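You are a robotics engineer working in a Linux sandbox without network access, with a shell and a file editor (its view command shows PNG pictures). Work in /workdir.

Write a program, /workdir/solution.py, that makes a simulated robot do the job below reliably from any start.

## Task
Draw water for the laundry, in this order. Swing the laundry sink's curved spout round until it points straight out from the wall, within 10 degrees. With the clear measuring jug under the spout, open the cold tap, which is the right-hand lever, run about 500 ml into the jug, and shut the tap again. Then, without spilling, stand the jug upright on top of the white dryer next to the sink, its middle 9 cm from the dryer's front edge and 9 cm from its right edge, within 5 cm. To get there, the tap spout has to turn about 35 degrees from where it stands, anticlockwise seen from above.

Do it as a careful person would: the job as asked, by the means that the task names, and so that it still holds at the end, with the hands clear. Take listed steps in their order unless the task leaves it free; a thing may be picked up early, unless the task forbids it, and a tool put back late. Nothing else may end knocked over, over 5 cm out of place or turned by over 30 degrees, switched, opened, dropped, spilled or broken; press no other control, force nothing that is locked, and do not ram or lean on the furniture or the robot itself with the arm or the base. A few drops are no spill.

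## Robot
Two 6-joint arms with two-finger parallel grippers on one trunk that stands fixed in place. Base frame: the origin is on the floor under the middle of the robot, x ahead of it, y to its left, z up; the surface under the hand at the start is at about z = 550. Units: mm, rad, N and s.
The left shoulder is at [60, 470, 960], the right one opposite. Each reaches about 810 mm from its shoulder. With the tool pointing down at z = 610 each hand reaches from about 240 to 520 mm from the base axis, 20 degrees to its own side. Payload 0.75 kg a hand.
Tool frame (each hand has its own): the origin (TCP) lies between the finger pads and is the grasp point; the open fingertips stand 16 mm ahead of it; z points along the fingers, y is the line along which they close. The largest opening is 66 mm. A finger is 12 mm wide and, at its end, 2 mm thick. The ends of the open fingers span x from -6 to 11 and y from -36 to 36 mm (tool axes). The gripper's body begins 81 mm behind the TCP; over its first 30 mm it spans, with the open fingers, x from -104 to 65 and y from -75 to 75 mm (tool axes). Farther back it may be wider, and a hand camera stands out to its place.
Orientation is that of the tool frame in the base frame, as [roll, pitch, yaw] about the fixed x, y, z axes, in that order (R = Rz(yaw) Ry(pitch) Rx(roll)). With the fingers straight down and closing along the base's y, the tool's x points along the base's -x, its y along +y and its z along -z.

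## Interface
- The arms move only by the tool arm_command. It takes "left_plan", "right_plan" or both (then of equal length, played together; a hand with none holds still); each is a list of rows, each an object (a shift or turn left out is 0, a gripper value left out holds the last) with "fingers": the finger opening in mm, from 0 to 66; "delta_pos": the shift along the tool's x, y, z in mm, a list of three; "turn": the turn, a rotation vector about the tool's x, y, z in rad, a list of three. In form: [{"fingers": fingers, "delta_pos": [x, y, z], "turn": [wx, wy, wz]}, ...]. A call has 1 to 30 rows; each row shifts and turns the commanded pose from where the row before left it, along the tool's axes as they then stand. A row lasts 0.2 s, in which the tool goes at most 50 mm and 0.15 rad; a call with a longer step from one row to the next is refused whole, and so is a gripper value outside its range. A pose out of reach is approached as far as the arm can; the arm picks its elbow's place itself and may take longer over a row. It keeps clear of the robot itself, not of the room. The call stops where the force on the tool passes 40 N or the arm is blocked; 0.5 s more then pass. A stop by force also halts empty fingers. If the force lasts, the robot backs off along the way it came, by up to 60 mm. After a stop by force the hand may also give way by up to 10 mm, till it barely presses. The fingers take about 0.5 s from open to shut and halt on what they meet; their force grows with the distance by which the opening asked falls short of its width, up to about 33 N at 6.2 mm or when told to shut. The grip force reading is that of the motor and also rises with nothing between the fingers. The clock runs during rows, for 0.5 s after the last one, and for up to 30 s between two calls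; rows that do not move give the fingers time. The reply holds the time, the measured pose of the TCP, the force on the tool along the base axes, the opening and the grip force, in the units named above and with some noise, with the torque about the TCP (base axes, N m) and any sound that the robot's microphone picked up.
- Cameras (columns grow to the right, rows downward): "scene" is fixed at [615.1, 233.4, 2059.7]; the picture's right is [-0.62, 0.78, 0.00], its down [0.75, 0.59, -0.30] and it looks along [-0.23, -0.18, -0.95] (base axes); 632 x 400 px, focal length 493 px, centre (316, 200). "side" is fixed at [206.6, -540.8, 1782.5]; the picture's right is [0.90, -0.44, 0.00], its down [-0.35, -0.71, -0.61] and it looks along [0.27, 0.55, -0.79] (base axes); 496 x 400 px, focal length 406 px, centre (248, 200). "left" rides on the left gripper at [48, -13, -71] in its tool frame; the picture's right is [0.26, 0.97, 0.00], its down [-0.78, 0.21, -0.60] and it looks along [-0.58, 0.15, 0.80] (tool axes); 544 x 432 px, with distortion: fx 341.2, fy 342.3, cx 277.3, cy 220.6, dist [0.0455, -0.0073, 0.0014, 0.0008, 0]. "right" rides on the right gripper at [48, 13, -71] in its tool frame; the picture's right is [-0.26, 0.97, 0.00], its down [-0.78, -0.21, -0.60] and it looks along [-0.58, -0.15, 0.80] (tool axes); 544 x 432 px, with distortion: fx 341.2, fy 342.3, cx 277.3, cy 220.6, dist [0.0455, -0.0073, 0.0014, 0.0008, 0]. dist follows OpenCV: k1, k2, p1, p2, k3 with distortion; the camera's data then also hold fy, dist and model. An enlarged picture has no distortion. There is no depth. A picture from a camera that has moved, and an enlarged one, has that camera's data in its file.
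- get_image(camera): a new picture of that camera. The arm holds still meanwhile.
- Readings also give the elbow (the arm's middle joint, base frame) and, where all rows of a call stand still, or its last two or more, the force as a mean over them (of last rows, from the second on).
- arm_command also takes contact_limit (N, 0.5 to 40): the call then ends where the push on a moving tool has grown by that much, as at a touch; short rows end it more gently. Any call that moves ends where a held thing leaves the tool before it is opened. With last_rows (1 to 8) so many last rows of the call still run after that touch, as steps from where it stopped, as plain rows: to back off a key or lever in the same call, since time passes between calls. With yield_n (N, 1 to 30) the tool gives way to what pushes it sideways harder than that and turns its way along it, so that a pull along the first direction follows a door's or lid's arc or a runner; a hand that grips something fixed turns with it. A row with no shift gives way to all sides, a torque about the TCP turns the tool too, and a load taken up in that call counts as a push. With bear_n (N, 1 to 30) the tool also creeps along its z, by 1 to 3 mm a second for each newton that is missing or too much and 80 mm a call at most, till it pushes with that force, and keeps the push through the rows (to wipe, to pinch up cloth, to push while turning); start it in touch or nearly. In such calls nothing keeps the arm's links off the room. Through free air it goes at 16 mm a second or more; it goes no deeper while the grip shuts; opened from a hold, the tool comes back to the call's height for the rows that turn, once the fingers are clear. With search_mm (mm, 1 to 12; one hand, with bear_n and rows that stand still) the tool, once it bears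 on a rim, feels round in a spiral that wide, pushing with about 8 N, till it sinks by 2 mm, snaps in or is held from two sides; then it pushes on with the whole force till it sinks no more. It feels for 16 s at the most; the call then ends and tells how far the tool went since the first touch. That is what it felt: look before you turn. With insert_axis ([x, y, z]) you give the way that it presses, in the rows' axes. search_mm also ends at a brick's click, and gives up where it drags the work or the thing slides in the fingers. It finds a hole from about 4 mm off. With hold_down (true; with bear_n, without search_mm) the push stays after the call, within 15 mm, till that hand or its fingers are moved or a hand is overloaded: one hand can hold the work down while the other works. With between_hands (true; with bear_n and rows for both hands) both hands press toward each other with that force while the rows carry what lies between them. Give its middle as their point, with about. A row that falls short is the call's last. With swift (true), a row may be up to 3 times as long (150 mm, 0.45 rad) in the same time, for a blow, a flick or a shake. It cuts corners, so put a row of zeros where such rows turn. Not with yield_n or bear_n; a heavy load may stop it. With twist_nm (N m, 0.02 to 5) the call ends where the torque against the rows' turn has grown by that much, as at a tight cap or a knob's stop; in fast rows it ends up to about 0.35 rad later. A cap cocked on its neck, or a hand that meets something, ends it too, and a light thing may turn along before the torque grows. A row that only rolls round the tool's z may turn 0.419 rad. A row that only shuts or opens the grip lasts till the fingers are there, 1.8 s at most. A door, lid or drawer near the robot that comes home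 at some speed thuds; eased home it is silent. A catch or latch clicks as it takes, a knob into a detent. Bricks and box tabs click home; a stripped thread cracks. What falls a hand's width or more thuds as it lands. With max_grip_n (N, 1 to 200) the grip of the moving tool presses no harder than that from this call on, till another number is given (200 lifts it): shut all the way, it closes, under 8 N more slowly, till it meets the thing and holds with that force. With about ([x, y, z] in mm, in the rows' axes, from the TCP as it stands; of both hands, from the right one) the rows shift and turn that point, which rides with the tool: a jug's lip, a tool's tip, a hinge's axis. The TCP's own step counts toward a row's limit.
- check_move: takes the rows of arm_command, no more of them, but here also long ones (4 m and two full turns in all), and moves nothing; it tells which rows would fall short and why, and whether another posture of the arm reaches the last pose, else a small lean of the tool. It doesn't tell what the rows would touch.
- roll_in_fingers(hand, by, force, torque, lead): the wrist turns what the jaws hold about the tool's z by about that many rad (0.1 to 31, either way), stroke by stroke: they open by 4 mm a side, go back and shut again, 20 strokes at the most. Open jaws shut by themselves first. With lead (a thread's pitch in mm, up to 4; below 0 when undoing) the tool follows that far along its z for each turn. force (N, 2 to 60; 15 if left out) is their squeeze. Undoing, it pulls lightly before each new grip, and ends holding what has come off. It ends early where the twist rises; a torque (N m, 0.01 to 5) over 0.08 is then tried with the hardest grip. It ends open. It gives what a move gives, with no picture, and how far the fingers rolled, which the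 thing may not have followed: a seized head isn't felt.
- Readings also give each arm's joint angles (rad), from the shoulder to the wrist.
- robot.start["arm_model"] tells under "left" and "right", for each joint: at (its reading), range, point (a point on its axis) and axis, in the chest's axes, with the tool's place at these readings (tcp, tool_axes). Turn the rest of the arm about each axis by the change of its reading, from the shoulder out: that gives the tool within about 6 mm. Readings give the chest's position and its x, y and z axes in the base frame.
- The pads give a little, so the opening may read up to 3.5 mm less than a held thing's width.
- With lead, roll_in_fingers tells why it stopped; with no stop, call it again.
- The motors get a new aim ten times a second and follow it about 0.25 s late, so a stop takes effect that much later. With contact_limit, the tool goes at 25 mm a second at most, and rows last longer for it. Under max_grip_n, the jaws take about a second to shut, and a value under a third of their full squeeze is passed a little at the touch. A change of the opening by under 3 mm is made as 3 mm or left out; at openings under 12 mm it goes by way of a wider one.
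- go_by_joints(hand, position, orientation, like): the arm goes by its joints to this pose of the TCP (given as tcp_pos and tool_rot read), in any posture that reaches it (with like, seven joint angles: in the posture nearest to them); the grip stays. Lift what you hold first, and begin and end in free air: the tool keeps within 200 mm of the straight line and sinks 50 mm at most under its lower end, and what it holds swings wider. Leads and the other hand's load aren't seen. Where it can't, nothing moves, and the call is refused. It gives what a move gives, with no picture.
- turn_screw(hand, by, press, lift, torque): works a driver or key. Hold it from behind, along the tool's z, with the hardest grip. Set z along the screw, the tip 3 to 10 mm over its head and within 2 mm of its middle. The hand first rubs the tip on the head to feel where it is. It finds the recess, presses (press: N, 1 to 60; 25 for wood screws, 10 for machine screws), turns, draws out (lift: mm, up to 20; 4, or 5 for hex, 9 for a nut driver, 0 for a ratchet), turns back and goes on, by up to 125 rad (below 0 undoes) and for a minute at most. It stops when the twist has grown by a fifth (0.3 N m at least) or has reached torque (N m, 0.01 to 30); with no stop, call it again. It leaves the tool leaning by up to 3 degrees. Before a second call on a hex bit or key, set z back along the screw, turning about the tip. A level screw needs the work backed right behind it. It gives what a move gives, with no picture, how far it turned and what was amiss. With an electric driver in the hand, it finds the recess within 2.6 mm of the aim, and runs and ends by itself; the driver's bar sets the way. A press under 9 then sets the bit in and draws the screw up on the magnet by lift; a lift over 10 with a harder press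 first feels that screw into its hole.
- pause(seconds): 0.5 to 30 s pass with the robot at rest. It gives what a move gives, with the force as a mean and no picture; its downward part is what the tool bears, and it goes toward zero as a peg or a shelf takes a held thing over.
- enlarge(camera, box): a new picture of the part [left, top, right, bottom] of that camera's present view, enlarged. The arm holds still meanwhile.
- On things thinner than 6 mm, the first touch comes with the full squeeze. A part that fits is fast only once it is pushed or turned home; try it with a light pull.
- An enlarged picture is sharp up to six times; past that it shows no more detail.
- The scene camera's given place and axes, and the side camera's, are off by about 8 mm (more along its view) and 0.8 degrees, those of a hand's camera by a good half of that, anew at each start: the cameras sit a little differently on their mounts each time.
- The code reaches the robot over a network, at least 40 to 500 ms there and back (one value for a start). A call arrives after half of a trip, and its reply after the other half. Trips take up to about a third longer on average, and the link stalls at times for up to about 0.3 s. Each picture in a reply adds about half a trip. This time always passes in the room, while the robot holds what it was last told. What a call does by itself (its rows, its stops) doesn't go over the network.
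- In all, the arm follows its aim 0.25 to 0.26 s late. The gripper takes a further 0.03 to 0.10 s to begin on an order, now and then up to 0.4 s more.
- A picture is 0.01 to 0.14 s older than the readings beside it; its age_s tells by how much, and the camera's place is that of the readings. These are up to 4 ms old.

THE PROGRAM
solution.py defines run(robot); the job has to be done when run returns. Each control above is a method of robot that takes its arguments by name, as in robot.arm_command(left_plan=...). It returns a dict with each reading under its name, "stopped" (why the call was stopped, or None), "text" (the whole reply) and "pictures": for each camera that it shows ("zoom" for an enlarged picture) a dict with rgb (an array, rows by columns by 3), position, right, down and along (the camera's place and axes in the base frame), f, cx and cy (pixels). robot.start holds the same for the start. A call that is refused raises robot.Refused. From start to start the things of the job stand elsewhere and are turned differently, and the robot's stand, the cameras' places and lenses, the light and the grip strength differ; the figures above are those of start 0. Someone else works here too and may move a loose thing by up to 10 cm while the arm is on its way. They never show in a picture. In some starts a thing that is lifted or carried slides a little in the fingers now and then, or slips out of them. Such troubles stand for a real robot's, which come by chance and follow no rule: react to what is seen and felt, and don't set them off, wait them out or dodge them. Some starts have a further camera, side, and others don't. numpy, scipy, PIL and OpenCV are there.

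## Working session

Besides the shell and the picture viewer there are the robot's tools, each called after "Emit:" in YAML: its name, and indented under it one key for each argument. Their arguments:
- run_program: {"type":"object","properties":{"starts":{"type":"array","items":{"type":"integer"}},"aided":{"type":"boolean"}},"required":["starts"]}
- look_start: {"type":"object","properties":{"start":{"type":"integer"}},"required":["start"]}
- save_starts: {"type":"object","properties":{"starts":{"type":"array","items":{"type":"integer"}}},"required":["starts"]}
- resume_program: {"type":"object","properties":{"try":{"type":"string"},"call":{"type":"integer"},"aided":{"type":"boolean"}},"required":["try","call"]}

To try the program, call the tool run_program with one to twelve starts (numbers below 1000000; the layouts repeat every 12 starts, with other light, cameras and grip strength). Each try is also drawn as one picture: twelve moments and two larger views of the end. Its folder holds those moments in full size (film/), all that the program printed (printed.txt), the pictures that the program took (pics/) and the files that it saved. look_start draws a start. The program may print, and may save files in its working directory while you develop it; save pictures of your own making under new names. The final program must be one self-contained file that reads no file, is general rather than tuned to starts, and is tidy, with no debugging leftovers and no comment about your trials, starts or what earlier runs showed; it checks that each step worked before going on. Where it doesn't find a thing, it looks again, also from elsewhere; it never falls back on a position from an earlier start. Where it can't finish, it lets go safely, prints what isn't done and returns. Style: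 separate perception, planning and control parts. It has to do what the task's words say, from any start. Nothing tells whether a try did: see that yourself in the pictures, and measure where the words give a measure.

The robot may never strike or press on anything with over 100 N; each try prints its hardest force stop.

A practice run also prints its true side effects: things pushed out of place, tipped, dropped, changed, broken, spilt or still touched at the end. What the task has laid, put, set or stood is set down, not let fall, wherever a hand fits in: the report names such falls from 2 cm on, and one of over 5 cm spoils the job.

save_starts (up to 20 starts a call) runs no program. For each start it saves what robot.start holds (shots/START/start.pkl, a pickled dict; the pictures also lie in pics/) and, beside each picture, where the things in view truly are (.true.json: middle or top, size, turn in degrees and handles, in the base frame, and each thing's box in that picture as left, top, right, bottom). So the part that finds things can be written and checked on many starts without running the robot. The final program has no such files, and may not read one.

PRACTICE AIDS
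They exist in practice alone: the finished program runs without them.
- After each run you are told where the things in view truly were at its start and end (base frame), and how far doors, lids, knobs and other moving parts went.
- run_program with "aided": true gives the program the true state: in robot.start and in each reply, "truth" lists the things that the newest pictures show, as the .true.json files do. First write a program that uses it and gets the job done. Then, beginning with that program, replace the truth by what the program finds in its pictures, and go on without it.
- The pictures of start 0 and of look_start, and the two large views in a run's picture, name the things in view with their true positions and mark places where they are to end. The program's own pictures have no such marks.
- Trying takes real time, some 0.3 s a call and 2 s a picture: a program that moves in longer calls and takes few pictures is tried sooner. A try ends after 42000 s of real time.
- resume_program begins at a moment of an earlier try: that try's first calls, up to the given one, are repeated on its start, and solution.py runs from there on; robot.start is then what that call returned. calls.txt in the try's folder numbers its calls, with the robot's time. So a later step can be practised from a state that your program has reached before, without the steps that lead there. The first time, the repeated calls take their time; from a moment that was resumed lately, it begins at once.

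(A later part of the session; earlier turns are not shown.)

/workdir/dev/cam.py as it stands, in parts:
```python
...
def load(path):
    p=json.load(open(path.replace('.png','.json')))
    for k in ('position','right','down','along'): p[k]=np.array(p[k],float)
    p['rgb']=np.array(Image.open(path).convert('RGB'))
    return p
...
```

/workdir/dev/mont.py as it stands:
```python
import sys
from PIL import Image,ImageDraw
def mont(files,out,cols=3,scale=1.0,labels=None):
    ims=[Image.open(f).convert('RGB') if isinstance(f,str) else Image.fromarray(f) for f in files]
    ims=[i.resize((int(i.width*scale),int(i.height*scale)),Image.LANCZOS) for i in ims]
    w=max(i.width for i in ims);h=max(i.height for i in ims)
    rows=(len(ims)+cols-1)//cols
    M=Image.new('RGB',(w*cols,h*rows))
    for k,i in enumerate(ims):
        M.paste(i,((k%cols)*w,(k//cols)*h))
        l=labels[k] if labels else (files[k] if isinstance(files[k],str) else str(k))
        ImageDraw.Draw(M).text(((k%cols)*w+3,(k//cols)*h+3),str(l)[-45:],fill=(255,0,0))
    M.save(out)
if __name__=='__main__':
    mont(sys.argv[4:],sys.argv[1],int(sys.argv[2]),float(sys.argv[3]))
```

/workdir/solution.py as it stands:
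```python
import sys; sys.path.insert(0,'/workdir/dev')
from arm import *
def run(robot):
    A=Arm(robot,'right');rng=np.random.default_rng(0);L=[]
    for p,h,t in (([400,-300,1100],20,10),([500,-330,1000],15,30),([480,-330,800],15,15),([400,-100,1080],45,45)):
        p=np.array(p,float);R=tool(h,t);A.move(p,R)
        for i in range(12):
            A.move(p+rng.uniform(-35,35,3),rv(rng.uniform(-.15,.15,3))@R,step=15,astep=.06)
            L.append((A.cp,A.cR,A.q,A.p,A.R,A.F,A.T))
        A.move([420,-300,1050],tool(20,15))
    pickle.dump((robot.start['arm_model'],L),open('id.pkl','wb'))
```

```bash
mkdir -p /workdir/dev/src; cd /workdir/dev; cat > src/10_geometry.py <<'E'
# --------------------------------------------------------------------------------------
# Geometry
# --------------------------------------------------------------------------------------

UP = np.array([0.0, 0.0, 1.0])


class Failure(Exception):
    """A step of the job that cannot be finished."""


def unit(vector):
    vector = np.asarray(vector, float)
    return vector / np.linalg.norm(vector, axis=-1, keepdims=True)


def wrap(angle):
    return (angle + np.pi) % (2 * np.pi) - np.pi


def rot_y(angle):
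    c, s = np.cos(angle), np.sin(angle)
    return np.array([[c, 0, s], [0, 1, 0], [-s, 0, c]])


def rot_z(angle):
    c, s = np.cos(angle), np.sin(angle)
    return np.array([[c, -s, 0], [s, c, 0], [0, 0, 1]])


def from_rotvec(vector):
    return Rotation.from_rotvec(vector).as_matrix()


def to_rotvec(matrix):
    return Rotation.from_matrix(matrix).as_rotvec()


def tool_axes(heading, tilt, roll=0.0):
    """Fingers leaning by `tilt` from straight down toward `heading`."""
    return rot_z(heading) @ rot_y(np.pi - tilt) @ rot_z(roll)


def bearing(vector):
    return np.arctan2(vector[1], vector[0])


class Frame:
    """An upright frame: a place on the floor plan and a turn about the vertical."""

    def __init__(self, x, y, yaw=0.0):
        self.origin = np.array([x, y, 0.0])
        self.yaw = float(wrap(yaw))
        self.axes = rot_z(yaw)

    def to_base(self, points):
        return np.asarray(points, float) @ self.axes.T + self.origin

    def to_local(self, points):
        return (np.asarray(points, float) - self.origin) @ self.axes

    def vector(self):
        return np.array([self.origin[0], self.origin[1], self.yaw])


class Chain:
    """Kinematics of one arm: waist, shoulder and elbow, then a roll-pitch-roll wrist."""

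    JOINTS = [0, 1, 3, 4, 5, 6]

    def __init__(self, start, hand):
        model = start["arm_model"][hand]
        at = np.array(model["at"])[self.JOINTS]
        points = np.array(model["point"])[self.JOINTS]
        self.sense = np.sign(model["axis"][0][2])
        self.limits = np.array(model["range"])[self.JOINTS]
        self.shoulder = points[1] + start["chest position"]
        self.upper = (points[2] - points[1]) @ rot_z(self.sense * at[0]) @ rot_y(at[1])
        self.forearm = np.linalg.norm(points[4] - points[2])
        self.hand = np.linalg.norm(model["tcp"] - points[4])

    def links(self, q):
        """Elbow, wrist, TCP, the tool's axes and the six joint axes."""
        waist = rot_z(self.sense * q[0])
        fore = waist @ rot_y(q[1] + q[2])
        rolled = fore @ rot_z(self.sense * q[3])
        axes = rolled @ rot_y(q[4]) @ rot_z(self.sense * q[5])
        elbow = self.shoulder + waist @ rot_y(q[1]) @ self.upper
        wrist = elbow + self.forearm * fore[:, 2]
        joint_axes = np.array([self.sense * UP, waist[:, 1], waist[:, 1],
                               self.sense * fore[:, 2], rolled[:, 1], self.sense * axes[:, 2]])
        return elbow, wrist, wrist + self.hand * axes[:, 2], axes, joint_axes

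    def pose(self, q):
        return self.links(q)[2:4]

    def jacobian(self, q, point):
        """Shift of a point that rides on the tool, and the tool's turn, per joint."""
        elbow, wrist, _, _, joint_axes = self.links(q)
        pivots = np.array([self.shoulder, self.shoulder, elbow, wrist, wrist, wrist])
        return np.vstack([np.cross(joint_axes, point - pivots).T, joint_axes.T])

    def stretch(self, position, axes):
        """Distance from the shoulder to the wrist."""
        return np.linalg.norm(position - self.hand * axes[:, 2] - self.shoulder)

    def solve(self, position, axes, near=None):
        """Elbow-up joints for a pose, the wrist nearest to `near`; None if out of reach."""
        reach = position - self.hand * axes[:, 2] - self.shoulder
        span, upper = np.linalg.norm(reach), np.linalg.norm(self.upper)
        cosine = (span ** 2 - upper ** 2 - self.forearm ** 2) / (2 * upper * self.forearm)
        if abs(cosine) >= 1:
            return None
        bend = np.arccos(cosine)
        lean = np.arccos(reach[2] / span) - np.arctan2(self.forearm * np.sin(bend),
                                                       upper + self.forearm * cosine)
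        crank = np.arctan2(self.upper[0], self.upper[2])
        wrist = (rot_z(bearing(reach)) @ rot_y(lean + bend)).T @ axes
        near = np.zeros(6) if near is None else near
        options = []
        for side in (1, -1):
            pitch = side * np.arccos(np.clip(wrist[2, 2], -1, 1))
            roll = bearing(side * wrist[:, 2]) if abs(pitch) > 1e-3 else self.sense * near[3]
            twist = bearing(((rot_z(roll) @ rot_y(pitch)).T @ wrist)[:, 0])
            q = np.array([bearing(reach), lean - crank, bend + crank, roll, pitch, twist])
            q[[0, 3, 5]] *= self.sense
            if np.all((q > self.limits[:, 0] + 0.04) & (q < self.limits[:, 1] - 0.04)):
                options.append(q)
        return min(options, key=lambda q: np.abs(q - near)[3:].sum(), default=None)
E
cat > src/00_head.py <<'E'
"""Draw half a litre of cold water into the measuring jug and stand the jug on the dryer.

Lengths are in mm, angles in rad, and places in the robot's base frame unless said otherwise.
"""

import cv2
import numpy as np
from numpy import radians
from scipy.ndimage import map_coordinates
from scipy.spatial.transform import Rotation
E
cat > src/50_control.py <<'E'
# --------------------------------------------------------------------------------------
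# Control
# --------------------------------------------------------------------------------------

class Arm:
    """One arm, commanded in true poses: it allows for joint errors, friction and load."""

    STIFFNESS = np.array([80.0, 135.0, 165.0, 40.0, 37.0, 20.0])         # N m per rad
    FRICTION = radians([0.15, 0.85, 0.5, 0.25, 0.3, 0.3])                # dead band, each way
    DROOP = radians([0.0, 0.43, 0.17, 0.0, 0.06, 0.0])
    MAX_ROWS = 30

    def __init__(self, robot, hand):
        self.robot, self.hand = robot, hand
        self.chain = Chain(robot.start, hand)
        self.offset = np.zeros(6)           # true joints less the readings
        self.trim = np.zeros(6)             # what the aim has to add beyond the modelled lead
        self.heading = np.zeros(6)          # the way each joint last moved
        self.load = None                    # weight and its place in the tool frame
        self._note(robot.start)
        self.aim = self.chain.pose(self.read)
        self.goal = self.read.copy()        # the readings that the aim is meant to give

    def _note(self, reply):
        self.reply = reply
        self.read = np.array(reply[f"{self.hand}_joint angles"])[Chain.JOINTS]
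        self.width = reply[f"{self.hand}_gripper_width"]
        self.force = np.array(reply[f"{self.hand}_wrist_force"])
        self.clock = reply["clock"]

    @property
    def joints(self):
        return self.read + self.offset

    def pose(self):
        return self.chain.pose(self.joints)

    def solve(self, position, axes, near=None):
        q = self.chain.solve(position, axes, self.joints if near is None else near)
        if q is None:
            raise Failure(f"the {self.hand} arm cannot reach {np.round(position)}")
        return q

    def _aim_for(self, goal):
        """The pose to command so that the soft joints come to rest at `goal`."""
        step = goal - self.goal
        moves = np.abs(step) > radians(0.04)
        self.heading[moves] = np.sign(step[moves])
        self.goal = goal
        lead = self.FRICTION * self.heading - self.DROOP + self.trim
        if self.load is not None:
            weight, place = self.load
            position, axes = self.chain.pose(goal)
            lever = self.chain.jacobian(goal, position + axes @ place)[2] / 1000
            lead = lead + weight * lever / self.STIFFNESS
        return self.chain.pose(goal + lead)

    def _rows_to(self, aim):
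        (start, start_axes), (end, end_axes) = self.aim, aim
        turn = to_rotvec(start_axes.T @ end_axes)
        count = int(max(np.linalg.norm(end - start) / 48, np.linalg.norm(turn) / 0.14)) + 1
        self.aim = aim
        return [{"delta_pos": ((end - start) / count @ start_axes
                               @ from_rotvec(turn * i / count)).tolist(),
                 "turn": (turn / count).tolist()} for i in range(count)]

    def _send(self, rows, **options):
        for first in range(0, len(rows), self.MAX_ROWS):
            plan = {f"{self.hand}_plan": rows[first:first + self.MAX_ROWS]}
            self._note(self.robot.arm_command(**plan, **options))
            if self.reply["stopped"]:
                self.aim, self.goal = self.chain.pose(self.read), self.read.copy()
                self.heading[:] = self.trim[:] = 0
                return False
        return True

    def follow(self, path, fingers=None, **options):
        """Play true joint angles, one to a row. False if the arm was stopped."""
        rows = [row for q in path for row in self._rows_to(self._aim_for(q - self.offset))]
        if fingers is not None:
            rows[0]["fingers"] = fingers
        return self._send(rows, **options)

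    def through(self, poses, **options):
        path = [self.goal + self.offset]
        for position, axes in poses:
            path.append(self.solve(position, axes, path[-1]))
        return self.follow(path[1:], **options)

    def line(self, position, axes, step=25.0, **options):
        """Move the TCP along a straight line, `step` mm to a row."""
        start, start_axes = self.chain.pose(self.goal + self.offset)
        turn = to_rotvec(axes @ start_axes.T)
        count = int(max(np.linalg.norm(position - start), 250 * np.linalg.norm(turn)) / step) + 1
        return self.through([(start + (position - start) * s, from_rotvec(turn * s) @ start_axes)
                             for s in np.arange(1, count + 1) / count], **options)

    def go(self, q):
        """Swing by the joints, through free air, to true joint angles."""
        self.trim[:] = 0
        self.aim = position, axes = self._aim_for(q - self.offset)
        like = np.zeros(7)
        like[Chain.JOINTS] = self.goal
        self._note(self.robot.go_by_joints(
            hand=self.hand, position=position.tolist(), like=like.tolist(),
            orientation=Rotation.from_matrix(axes).as_euler("xyz").tolist()))
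        if self.reply["stopped"]:
            raise Failure(f"the {self.hand} arm met something on its way")

    def miss(self):
        return np.linalg.norm(self.chain.pose(self.goal)[0] - self.chain.pose(self.read)[0])

    def settle(self, tolerance=2.0, tries=2):
        """Take out what is left between the goal and the readings."""
        for _ in range(tries):
            if self.miss() < tolerance:
                break
            error = self.goal - self.read
            off = np.abs(error) > radians(0.1)
            self.trim[off] += error[off]
            self.heading[off] = np.sign(error[off])
            self.follow([self.goal + self.offset])

    def grip(self, opening, force=200):
        self._send([{"fingers": opening}, {}], max_grip_n=force)
        return self.width
E
cat > hooks.py <<'E'
import pickle as _pickle, json as _json
np.set_printoptions(precision=1, suppress=True, linewidth=200)
class Tap:
    "logs every call (without pixels) and keeps the newest truth"
    def __init__(s, robot):
        s._r=robot; s.start=robot.start; s.Refused=robot.Refused; s.truth={}; s.n=0; s.tag=''
        if 'arm_model' not in s.start:
            s.start=dict(s.start); s.start['arm_model']=_pickle.load(open('/workdir/shots/8/start.pkl','rb'))['arm_model']
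        s._log('start',{},s.start)
    def _log(s,name,k,r):
        for t in r.get('truth',[]): s.truth[t['name']]=t
        q={a:b for a,b in r.items() if a!='pictures'}; q['pictures']={c:{a:b for a,b in p.items() if a!='rgb'} for c,p in r.get('pictures',{}).items()}
        with open('log.pkl','ab') as f: _pickle.dump((s.n,s.tag,name,k,q),f)
        s.n+=1
    def __getattr__(s,name):
        f=getattr(s._r,name)
        def g(**k):
            r=f(**k); s._log(name,k,r)
            if r.get('stopped'): print('STOP',s.n-1,s.tag,r['stopped'])
            return r
        return g
def show(A,name):
    p,R=A.pose(); g=A.chain.pose(A.goal+A.offset)[0]
    print(f'{name}: t={A.clock} p={p} e={p-g} dq={np.degrees(A.read-A.goal).round(2).tolist()} F={A.force} w={A.width} q={np.degrees(A.read).round(0)}')
def true_jug(r):
    t=r.truth['measuring jug']; y=radians(t['yaw']); return Frame(t['centre'][0]-13.5*np.cos(y),t['centre'][1]-13.5*np.sin(y),y)
E
cat > build.py <<'E'
import sys,glob,os
d=os.path.dirname(os.path.abspath(__file__))
parts=[open(f).read().rstrip('\n') for f in sorted(glob.glob(d+'/src/*.py'))]
lib='\n\n\n'.join(parts)+'\n'
open(d+'/lib.py','w').write(lib)
if len(sys.argv)>1:
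    extra='' if sys.argv[1]=='final' else '\n\n'+open(d+'/hooks.py').read()+'\n\n'+open(d+'/'+sys.argv[1]).read()
    open(d+'/../solution.py','w').write(lib+extra)
E
cat > x_data.py <<'E'
def run(robot):
    r=Tap(robot); A=Arm(r,'right'); L=Arm(r,'left'); y0=r.truth['tap spout']['pivot'][1]; S=A.chain.shoulder
    def shot(A,tag,zoom=None):
        r.tag=tag; p=r.get_image(camera=A.hand)['pictures'][A.hand]
        if zoom is not None:
            Y=(np.array(zoom)-p['position'])@np.stack([p['right'],p['down'],p['along']],1); c=np.array([p['cx'],p['cy']])+p['f']*Y[:2]/Y[2]; h=p['f']*170/Y[2]
            b=[int(max(0,c[0]-h*1.26)),int(max(0,c[1]-h)),int(min(544,c[0]+h*1.26)),int(min(432,c[1]+h))]
            if b[2]-b[0]>40 and b[3]-b[1]>40: r.enlarge(camera=A.hand,box=b)
        show(A,tag)
    def go(A,p,h,t,roll=0): A.go(A.solve(np.array(p,float),tool_axes(radians(h),radians(t),radians(roll))))
    def plane(rad,az,z,t,roll=0): go(A,S*[1,1,0]+[rad*np.cos(radians(az)),rad*np.sin(radians(az)),z],az,t,roll)
    J=true_jug(r).to_base([0,0,620]); az=np.degrees(bearing(np.array([560,y0,0])-S))
    shot(A,'start',J)
    shot(L,'lstart')
    go(L,[330,200,1100],-40,0); shot(L,'l1',J)
    go(L,[420,y0+215,950],-50,12); shot(L,'l2',J)
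    plane(350,az,1100,-10); shot(A,'a',J)
    plane(420,az,950,-15); shot(A,'b',J)
    plane(330,az-15,1000,10); shot(A,'c')
    plane(330,az+15,1000,25); shot(A,'d')
    plane(400,az,1000,0,80); shot(A,'e')
    plane(400,az,1000,0,-80); shot(A,'f')
    plane(380,az,900,0); shot(A,'g',J)
    plane(420,az,780,-10); shot(A,'h',J)
    plane(420,az,780,25); shot(A,'i')
    plane(380,az,1000,0)
    go(A,[420,y0-60,1020],35,20); shot(A,'j')
    go(A,[420,y0+60,1020],-10,20); shot(A,'k')
    go(A,[480,y0-60,1050],15,40,0); shot(A,'l')
    go(A,[560,y0-70,1000],10,60,0); shot(A,'m')
    go(A,[730,y0-80,985],10,85,0); A.settle(); shot(A,'n')
    r.tag='n'; r.get_image(camera='left')
    A.line(np.array([600.,y0-100,1000]),tool_axes(radians(10),radians(85))); show(A,'back')
    plane(350,az,1100,-10); shot(A,'a2')
    go(L,[250,y0+560,1100],-30,-15); shot(L,'l3')
    A.grip(0); shot(A,'shut'); A.grip(40); shot(A,'w40')
E
python3 build.py x_data.py; python3 - <<'E'
import sys; sys.path.insert(0,'/workdir/dev')
from lib import *; import pickle
np.set_printoptions(precision=2,suppress=True)
for s in (2,5):
  st=pickle.load(open(f'/workdir/shots/{s}/start.pkl','rb'))
  for h in ('left','right'):
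    C=Chain(st,h);q=np.array(st[h+'_joint angles'])[C.JOINTS];p,R=C.pose(q)
    print(C.upper,C.forearm,C.hand,p-st[h+'_tcp_pos'],np.degrees(to_rotvec(R@Rotation.from_euler('xyz',st[h+'_tool_rot']).as_matrix().T)),C.solve(p,R,q)-q)
E
```

```text
[ 59.54   0.04 300.01] 300.01499962501873 199.70733586926644 [-0.22  0.31 -0.13] [ 0.01  0.14 -0.04] [-0.  0.  0. -0. -0. -0.]
[ 59.53   0.04 300.01] 299.99334992629423 199.70913849896806 [-0.26  0.56  0.36] [0.01 0.03 0.08] [ 0.  0.  0.  0. -0.  0.]
[ 59.55  -0.05 299.97] 300.0407638971745 199.80432928242573 [-0.26 -0.32 -0.04] [-0.14  0.02 -0.02] [ 0.  0.  0.  0. -0.  0.]
[ 59.53  -0.02 300.  ] 300.0137496849103 199.7112665825341 [-0.11  0.06 -0.2 ] [-0.07 -0.01  0.08] [-0.  0.  0. -0. -0. -0.]
```

```bash
cd /workdir; ls dev/src; tail -5 solution.py
```

```text
00_head.py
10_geometry.py
50_control.py
    r.tag='n'; r.get_image(camera='left')
    A.line(np.array([600.,y0-100,1000]),tool_axes(radians(10),radians(85))); show(A,'back')
    plane(350,az,1100,-10); shot(A,'a2')
    go(L,[250,y0+560,1100],-30,-15); shot(L,'l3')
    A.grip(0); shot(A,'shut'); A.grip(40); shot(A,'w40')
```

Emit:
run_program:
  starts: [1,8,10]
  aided: true

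```text
start 1: the program ran to its end; ended at 47 s after 54 calls; force stops 0; side effects: none; picture: runs/011_start1/film.png
truly, at the start (base frame, mm): tap spout middle [733.0, -175.0, 1130.0], turned to -35.0 degrees (shut 0.0, open 60.0); measuring jug middle [596.0, -230.0, 622.0], turned 1.0 degrees; tumble dryer top top [535.0, 460.0, 850.0], turned -90.0 degrees; tumble dryer program dial middle [236.0, 465.0, 776.0], turned to 0.0 degrees (shut 0.0, open 315.0); hand towel middle [552.0, 598.0, 861.0], its own corners [[401.0, 700.0, 853.0], [399.0, 693.0, 859.0], [397.0, 685.0, 864.0], [415.0, 699.0, 870.0]], 26% lying open; lint roller middle [614.0, 320.0, 1446.0], turned -96.0 degrees
truly, at the end (base frame, mm): tap spout middle [733.0, -175.0, 1130.0], turned to -35.0 degrees (shut 0.0, open 60.0); measuring jug middle [596.0, -230.0, 622.0], turned 1.0 degrees; tumble dryer top top [535.0, 460.0, 850.0], turned -90.0 degrees; tumble dryer power button middle [244.0, 310.0, 760.0], slid to -0.0 (shut 0.0, open 2.0); tumble dryer program dial middle [236.0, 465.0, 776.0], turned to 0.0 degrees (shut 0.0, open 315.0); tumble dryer start button middle [244.0, 205.0, 760.0], slid to -0.0 (shut 0.0, open 2.0); hand towel middle [552.0, 298.0, 861.0], its own corners [[401.0, 400.0, 853.0], [399.0, 393.0, 859.0], [396.0, 385.0, 864.0], [415.0, 399.0, 870.0]], 26% lying open
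truly, parts that move: tap spout turns from 0 (shut) to 60 (open) degrees: -35 at the start, -35 to -35 on the way, -35 at the end; tumble dryer program dial turns from 0 (shut) to 315 (open) degrees: 0 at the start, 0 to 0 on the way, 0 at the end; hot tap turns from 0 (shut) to 85 (open) degrees: 0 at the start, 0 to 0 on the way, 0 at the end; cold tap turns from 0 (shut) to 85 (open) degrees: 0 at the start, 0 to 0 on the way, 0 at the end; tumble dryer power button slides from 0 (shut) to 2 (open) mm: -0 at the start, -0 to -0 on the way, -0 at the end; tumble dryer start button slides from 0 (shut) to 2 (open) mm: -0 at the start, -0 to -0 on the way, -0 at the end
d: t=10.8 p=[ 306.4 -251.4  997.5] e=[-0.6 -0.4 -2.5] dq=[0.15, 0.25, 0.17, -0.29, 0.03, -0.11] F=[10.5  7.7  4.3] w=66.0 q=[ 42. -19. 125.  -0.  49.  -0.]
e: t=12.8 p=[ 417.2 -291.2  995.3] e=[-0.7 -0.1 -4.7] dq=[0.02, 0.49, 0.24, -0.0, -0.02, 0.1] F=[-14.9  -7.2  -7.3] w=66.0 q=[27.  9. 91.  0. 81. 80.]
f: t=15.8 p=[ 419.4 -292.1  995.4] e=[ 1.5 -1.1 -4.6] dq=[-0.15, 0.78, -0.16, -0.17, 0.09, 0.02] F=[-2.2 -1.4  1.5] w=66.0 q=[ 26.   9.  90.  -0.  81. -80.]
g: t=17.8 p=[ 399.5 -301.3  895.5] e=[-0.5 -1.3 -4.5] dq=[-0.15, 0.68, 0.01, -0.0, 0.08, 0.0] F=[3.8 1.3 6.8] w=66.0 q=[ 26.  12. 107.   0.  62.   0.]
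h: t=19.4 p=[ 434.7 -282.9  775.7] e=[-1.1 -0.8 -4.3] dq=[-0.03, 0.56, 0.03, -0.0, -0.19, 0.17] F=[-13.7  -6.8   3.4] w=66.0 q=[27. 36. 94.  0. 60.  0.]
i: t=21.5 p=[ 433.1 -285.   772.2] e=[-2.7 -2.9 -7.8] dq=[-0.15, 1.07, -0.14, -0.69, 0.44, 0.92] F=[ 13.2   5.  -10.2] w=66.0 q=[ 26.  24. 124.  -1.   8.   1.]
j: t=25.1 p=[ 420.  -279.9 1014.5] e=[ 0.   0.1 -5.5] dq=[-0.08, 0.72, 0.03, 0.2, 0.17, 0.03] F=[14.5  7.6  3.9] w=66.0 q=[ 26.  -2. 103.   4.  60. -10.]
k: t=27.0 p=[ 419.5 -160.6 1013.9] e=[-0.5 -0.6 -6.1] dq=[-0.1, 0.51, 0.27, 0.26, 0.03, -0.21] F=[-12.1 -13.9  -6.8] w=66.0 q=[ 48.  16.  80. -17.  75.  61.]
l: t=28.7 p=[ 479.9 -278.9 1042.3] e=[-0.1  1.1 -7.7] dq=[0.0, 0.86, -0.02, 0.55, 0.33, -0.35] F=[14.1  8.6  3.2] w=66.0 q=[ 28.  -3. 105. -12.  40.  20.]
m: t=31.0 p=[ 559.4 -290.5  993.1] e=[-0.6 -0.5 -6.9] dq=[0.07, 0.57, 0.23, -0.07, 0.25, 0.18] F=[0.  1.8 4.4] w=66.0 q=[ 25.   9. 112. -85.  13.  92.]
n: t=35.2 p=[ 731.1 -301.1  984.7] e=[ 1.1 -1.1 -0.3] dq=[-0.01, 0.2, -0.26, 0.75, 0.09, -0.55] F=[-1.5 -0.4 -8.4] w=66.0 q=[  16.   39.   81. -166.   26.  168.]
back: t=37.4 p=[ 601.9 -321.2 1005. ] e=[ 1.9 -1.2  5. ] dq=[0.08, -0.22, -0.51, 1.2, -0.12, -0.41] F=[15.   4.6 -5.3] w=66.0 q=[  19.   18.  116. -166.   40.  170.]
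a2: t=41.4 p=[ 374.6 -313.  1094.5] e=[ 1.4  0.4 -5.5] dq=[0.02, 0.61, 0.34, -0.11, -0.27, -0.17] F=[ 0.5 -0.5 -8.6] w=66.0 q=[ 27.   6.  76.  -0. 108.  -0.]
l3: t=43.6 p=[ 250.3  339.5 1098.6] e=[ 0.2 -0.6 -1.4] dq=[-0.09, 0.32, 0.04, 0.21, 0.04, -0.05] F=[11.2 -8.7  4.3] w=66.0 q=[ 34. -14.  99.   1. 110.   4.]
shut: t=45.1 p=[ 372.9 -311.9 1097.1] e=[-0.3  1.5 -2.9] dq=[0.02, 0.55, -0.06, 0.4, 0.3, -0.17] F=[ 2.6  0.8 -3.6] w=0.0 q=[ 27.   6.  76.   0. 109.  -0.]
w40: t=46.9 p=[ 372.7 -310.8 1097.6] e=[-0.5  2.6 -2.4] dq=[0.14, 0.55, -0.17, 0.52, 0.3, -0.11] F=[0.8 1.2 1. ] w=40.0 q=[ 27.   6.  76.   1. 109.  -0.]

start 8: the program crashed; ended at 3 s after 6 calls; force stops 0; side effects: none; picture: runs/011_start8/film.png
truly, at the start (base frame, mm): tap spout middle [733.0, -225.0, 1130.0], turned to -35.0 degrees (shut 0.0, open 60.0); measuring jug middle [615.0, -270.0, 622.0], turned 180.0 degrees; tumble dryer top top [535.0, 410.0, 850.0], turned -90.0 degrees; hand towel middle [552.0, 548.0, 861.0], its own corners [[401.0, 650.0, 853.0], [399.0, 643.0, 859.0], [397.0, 635.0, 864.0], [415.0, 649.0, 870.0]], 26% lying open; tumble dryer program dial middle [236.0, 415.0, 776.0], turned to 0.0 degrees (shut 0.0, open 315.0); tumble dryer water tank middle [318.0, 598.0, 768.0], slid to 0.0 (shut 0.0, open 200.0)
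truly, at the end (base frame, mm): tap spout middle [733.0, -225.0, 1130.0], turned to -35.0 degrees (shut 0.0, open 60.0); measuring jug middle [615.0, -270.0, 622.0], turned 180.0 degrees; tumble dryer top top [535.0, 410.0, 850.0], turned -90.0 degrees; hand towel middle [552.0, 248.0, 861.0], its own corners [[401.0, 350.0, 853.0], [399.0, 343.0, 859.0], [396.0, 335.0, 864.0], [415.0, 349.0, 870.0]], 26% lying open; tumble dryer program dial middle [236.0, 415.0, 776.0], turned to 0.0 degrees (shut 0.0, open 315.0)
truly, parts that move: tap spout turns from 0 (shut) to 60 (open) degrees: -35 at the start, -35 to -35 on the way, -35 at the end; tumble dryer program dial turns from 0 (shut) to 315 (open) degrees: 0 at the start, 0 to 0 on the way, 0 at the end; tumble dryer water tank slides from 0 (shut) to 200 (open) mm: 0 at the start, 0 to 0 on the way, 0 at the end
start: t=0.0 p=[ 301.3 -289.4 1200.7] e=[0. 0. 0.] dq=[0.0, 0.0, 0.0, 0.0, 0.0, 0.0] F=[ 0.  -1.1  0.2] w=65.9 q=[ 37.  -5.  67.   0. 118.  37.]
lstart: t=0.0 p=[ 301.1  470.6 1196.9] e=[0. 0. 0.] dq=[0.0, 0.0, 0.0, 0.0, 0.0, 0.0] F=[ 0.7  0.1 -0.3] w=65.9 q=[ -0. -16.  80.   0. 116.  -0.]
l1: t=2.2 p=[ 331.   199.8 1096.4] e=[ 1.  -0.2 -3.6] dq=[-0.08, 0.49, 0.07, 0.0, 0.04, 0.21] F=[-10.    9.4  -6. ] w=65.9 q=[45.  6. 76.  0. 99.  5.]
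Traceback (most recent call last):
  File "solution.py", line 315, in run
    go(L,[420,y0+215,950],-50,12); shot(L,'l2',J)
    ~~^^^^^^^^^^^^^^^^^^^^^^^^^^^
  File "solution.py", line 309, in go
    def go(A,p,h,t,roll=0): A.go(A.solve(np.array(p,float),tool_axes(radians(h),radians(t),radians(roll))))
                                 ~~~~~~~^^^^^^^^^^^^^^^^^^^^^^^^^^^^^^^^^^^^^^^^^^^^^^^^^^^^^^^^^^^^^^^^^^
  File "solution.py", line 184, in solve
    raise Failure(f"the {self.hand} arm cannot reach {np.round(position)}")
<run_path>.Failure: the left arm cannot reach [420. -55. 950.]

start 10: the program crashed; ended at 2 s after 6 calls; force stops 0; side effects: none; picture: runs/011_start10/film.png
truly, at the start (base frame, mm): tap spout middle [733.0, -275.0, 1130.0], turned to -35.0 degrees (shut 0.0, open 60.0); measuring jug middle [593.0, -353.0, 622.0], turned -90.0 degrees; tumble dryer top top [535.0, 360.0, 850.0], turned -90.0 degrees; hand towel middle [552.0, 498.0, 861.0], its own corners [[401.0, 600.0, 853.0], [399.0, 593.0, 859.0], [396.0, 585.0, 864.0], [415.0, 599.0, 870.0]], 26% lying open; tumble dryer water tank middle [318.0, 548.0, 768.0], slid to 0.0 (shut 0.0, open 200.0); tumble dryer program dial middle [236.0, 365.0, 776.0], turned to 0.0 degrees (shut 0.0, open 315.0)
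truly, at the end (base frame, mm): tap spout middle [733.0, -275.0, 1130.0], turned to -35.0 degrees (shut 0.0, open 60.0); measuring jug middle [593.0, -353.0, 622.0], turned -90.0 degrees; tumble dryer top top [535.0, 360.0, 850.0], turned -90.0 degrees; hand towel middle [552.0, 198.0, 861.0], its own corners [[401.0, 300.0, 853.0], [399.0, 293.0, 859.0], [396.0, 285.0, 864.0], [415.0, 299.0, 870.0]], 26% lying open; tumble dryer program dial middle [236.0, 365.0, 776.0], turned to 0.0 degrees (shut 0.0, open 315.0); hand towel middle [552.0, 498.0, 861.0], its own corners [[401.0, 600.0, 853.0], [399.0, 593.0, 859.0], [396.0, 585.0, 864.0], [415.0, 599.0, 870.0]], 26% lying open
truly, parts that move: tap spout turns from 0 (shut) to 60 (open) degrees: -35 at the start, -35 to -35 on the way, -35 at the end; tumble dryer water tank slides from 0 (shut) to 200 (open) mm: 0 at the start, 0 to 0 on the way, 0 at the end; tumble dryer program dial turns from 0 (shut) to 315 (open) degrees: 0 at the start, 0 to 0 on the way, 0 at the end
start: t=0.0 p=[ 266.8 -322.6 1200.5] e=[0. 0. 0.] dq=[0.0, 0.0, 0.0, 0.0, 0.0, 0.0] F=[-0.3  1.1 -0.7] w=65.9 q=[ 36. -14.  77.  -0. 117.  36.]
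lstart: t=0.0 p=[ 300.3  470.2 1157.8] e=[0. 0. 0.] dq=[0.0, 0.0, 0.0, 0.0, 0.0, 0.0] F=[-0.4  0.5  0.2] w=65.9 q=[ -0. -19.  91.   0. 109.  -0.]
l1: t=2.1 p=[ 331.4  200.2 1095.2] e=[ 1.4  0.2 -4.8] dq=[-0.02, 0.61, 0.15, -0.29, 0.06, 0.21] F=[-11.7  11.2  -8.1] w=65.9 q=[45.  6. 76. -0. 99.  5.]
Traceback (most recent call last):
  File "solution.py", line 315, in run
    go(L,[420,y0+215,950],-50,12); shot(L,'l2',J)
    ~~^^^^^^^^^^^^^^^^^^^^^^^^^^^
  File "solution.py", line 309, in go
    def go(A,p,h,t,roll=0): A.go(A.solve(np.array(p,float),tool_axes(radians(h),radians(t),radians(roll))))
                                 ~~~~~~~^^^^^^^^^^^^^^^^^^^^^^^^^^^^^^^^^^^^^^^^^^^^^^^^^^^^^^^^^^^^^^^^^^
  File "solution.py", line 184, in solve
    raise Failure(f"the {self.hand} arm cannot reach {np.round(position)}")
<run_path>.Failure: the left arm cannot reach [ 420. -105.  950.]
```

```bash
cd /workdir; ls runs/011_start1/pics/*.png | xargs -n1 basename | tr '\n' ' '; python3 dev/mont.py dev/m.png 5 0.7 $(ls runs/011_start1/pics/*.png | tail -n +5 | head -30)
```

```text
000_left.png 000_right.png 000_scene.png 000_side.png 001_right.png 002_zoom.png 003_left.png 005_left.png 006_zoom.png 008_left.png 009_zoom.png 012_right.png 013_zoom.png 015_right.png 016_zoom.png 018_right.png 020_right.png 023_right.png 025_right.png 028_right.png 029_zoom.png 031_right.png 032_zoom.png 034_right.png 038_right.png 040_right.png 042_right.png 045_right.png 049_right.png 050_left.png 054_right.png 057_left.png 059_right.png 061_right.png 
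```

View /workdir/dev/m.png

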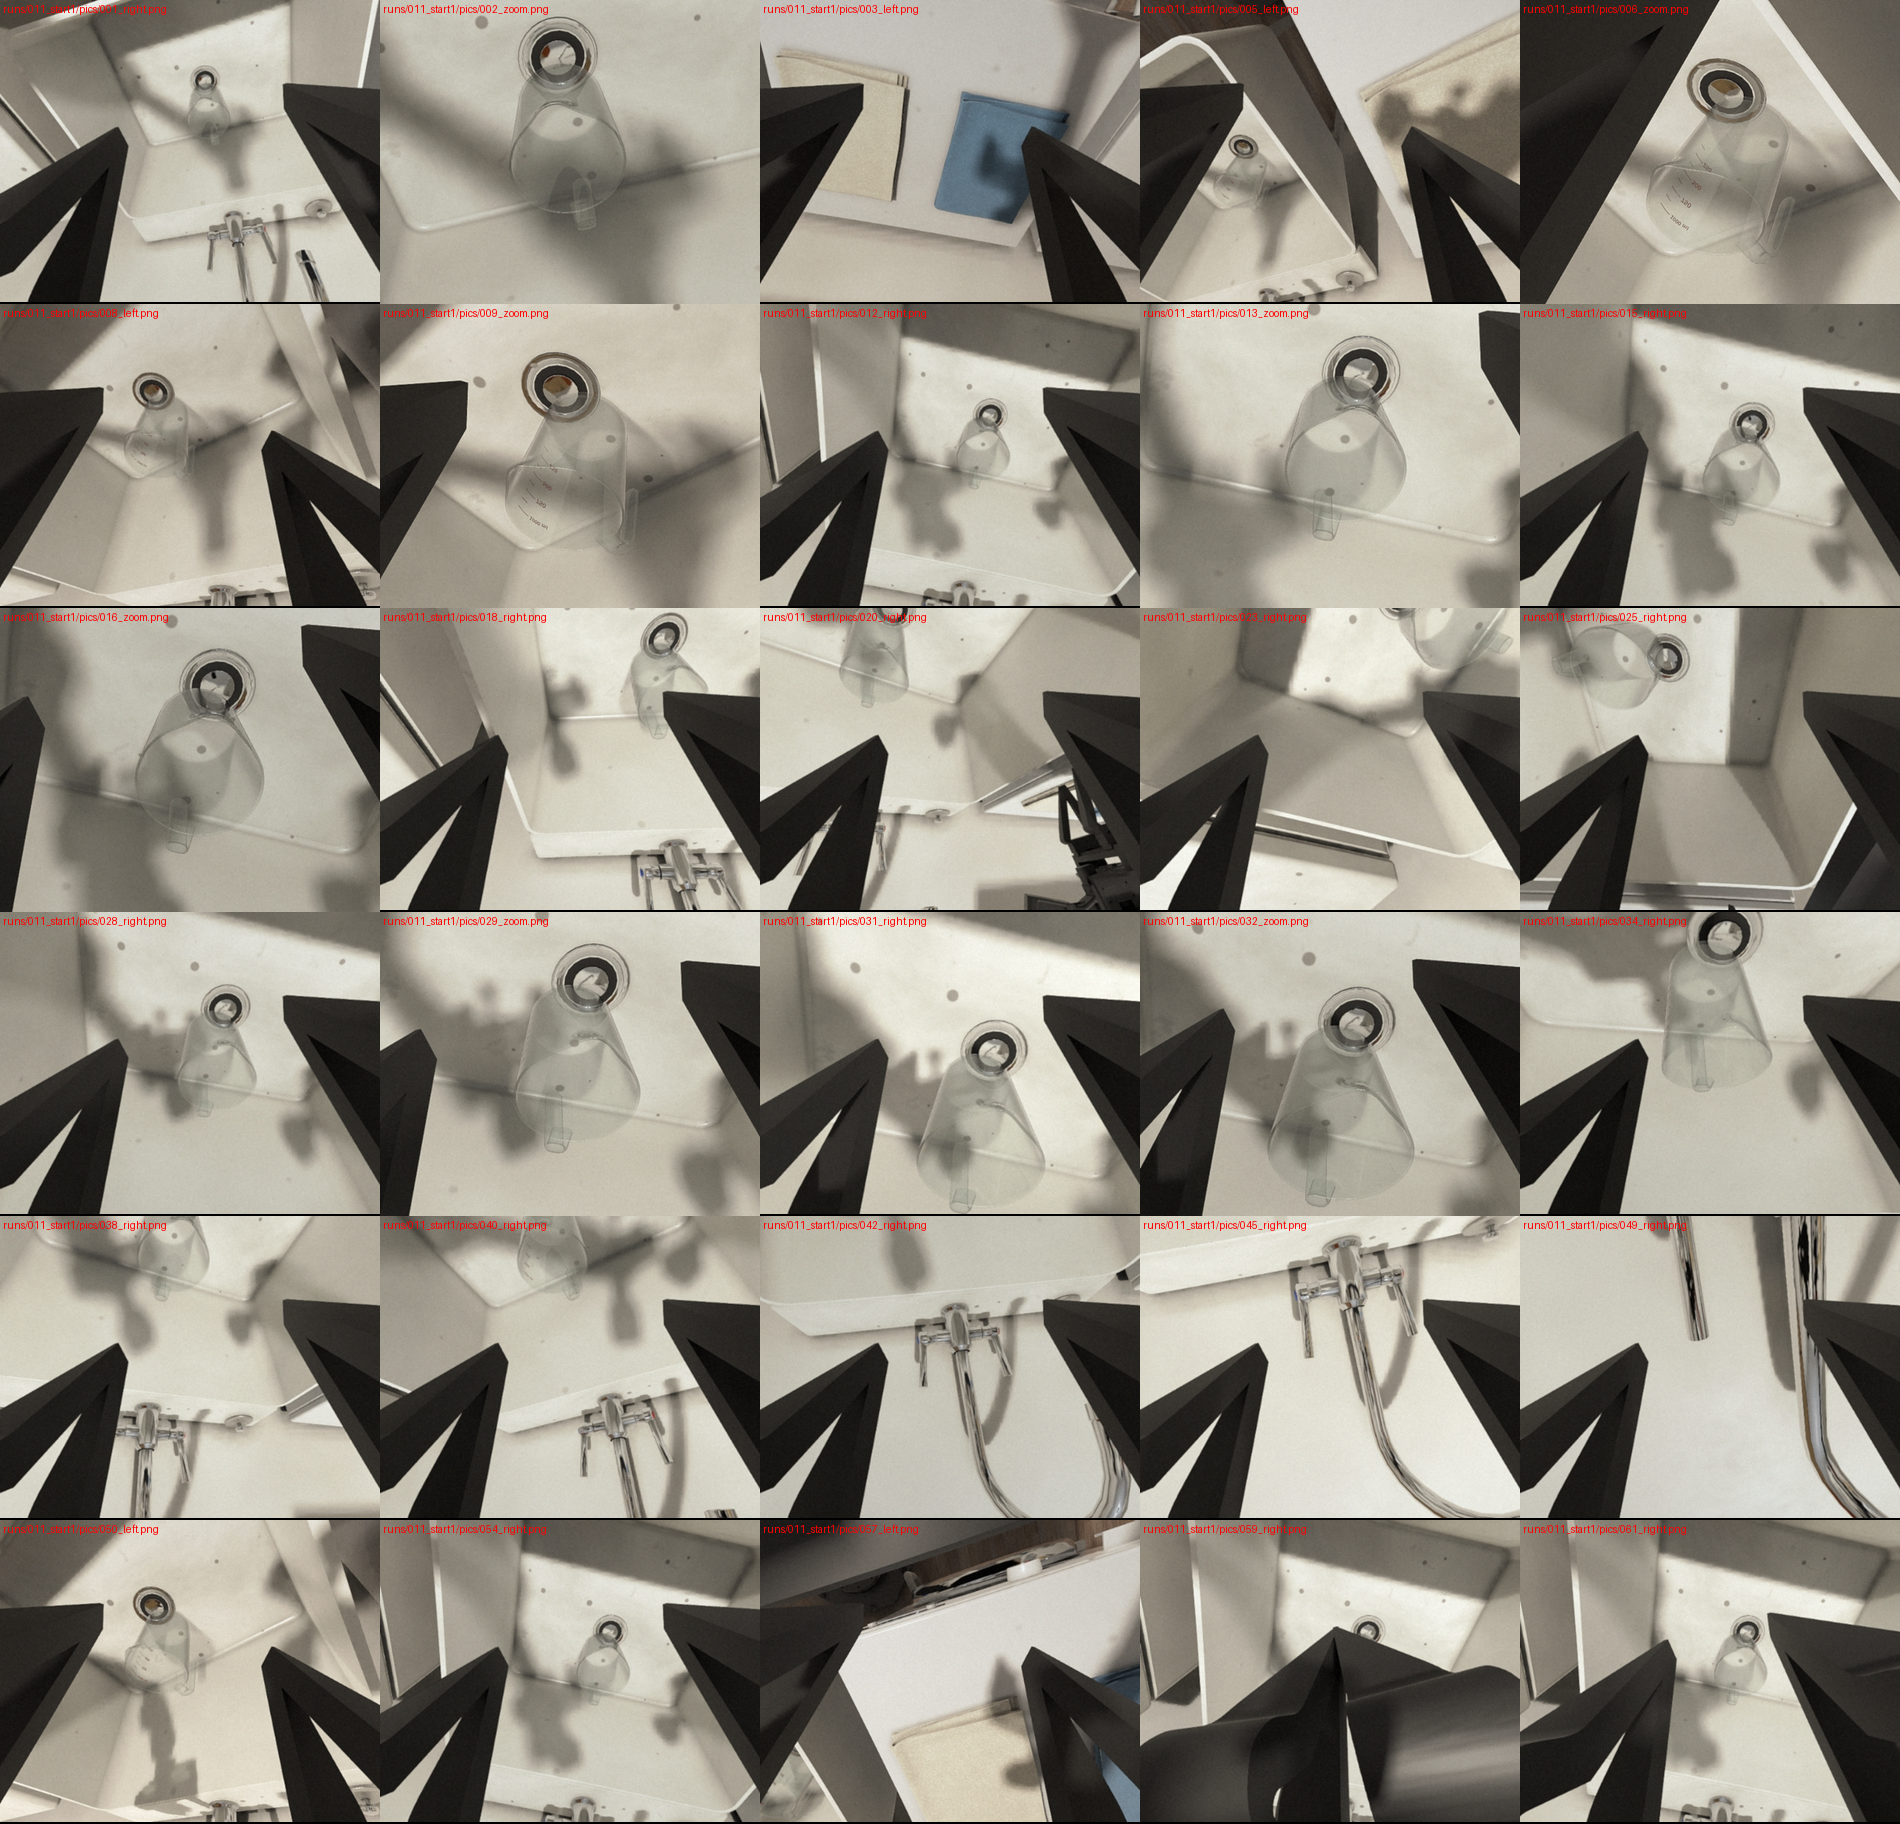

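```bash
cd /workdir; cat > dev/t5.py <<'E'
import sys; sys.path.insert(0,'dev')
import numpy as np,cv2; from PIL import Image; from mont import mont
ims=[]
for f in sys.argv[1:]:
    a=np.array(Image.open(f).convert('RGB')); L=np.log(cv2.GaussianBlur(a.astype(np.float32),(0,0),1.5)+4)
    c=L[...,1]-L[...,0]; m=np.median(c[a.mean(2)>90]); g=L.mean(2); hp=cv2.GaussianBlur(np.log(a.astype(np.float32).mean(2)+4),(0,0),0.8); hp=hp-cv2.GaussianBlur(hp,(0,0),4)
    ims+=[a,np.clip(128+(c-m)*2500,0,255).astype(np.uint8),np.clip(128+hp*2500,0,255).astype(np.uint8)]
mont(ims,'dev/m.png',3,1)
E
python3 dev/t5.py runs/011_start1/pics/{013_zoom,009_zoom}.png runs/011_start8/pics/002_zoom.png runs/011_start10/pics/002_zoom.png
```

```text
(no output)
```

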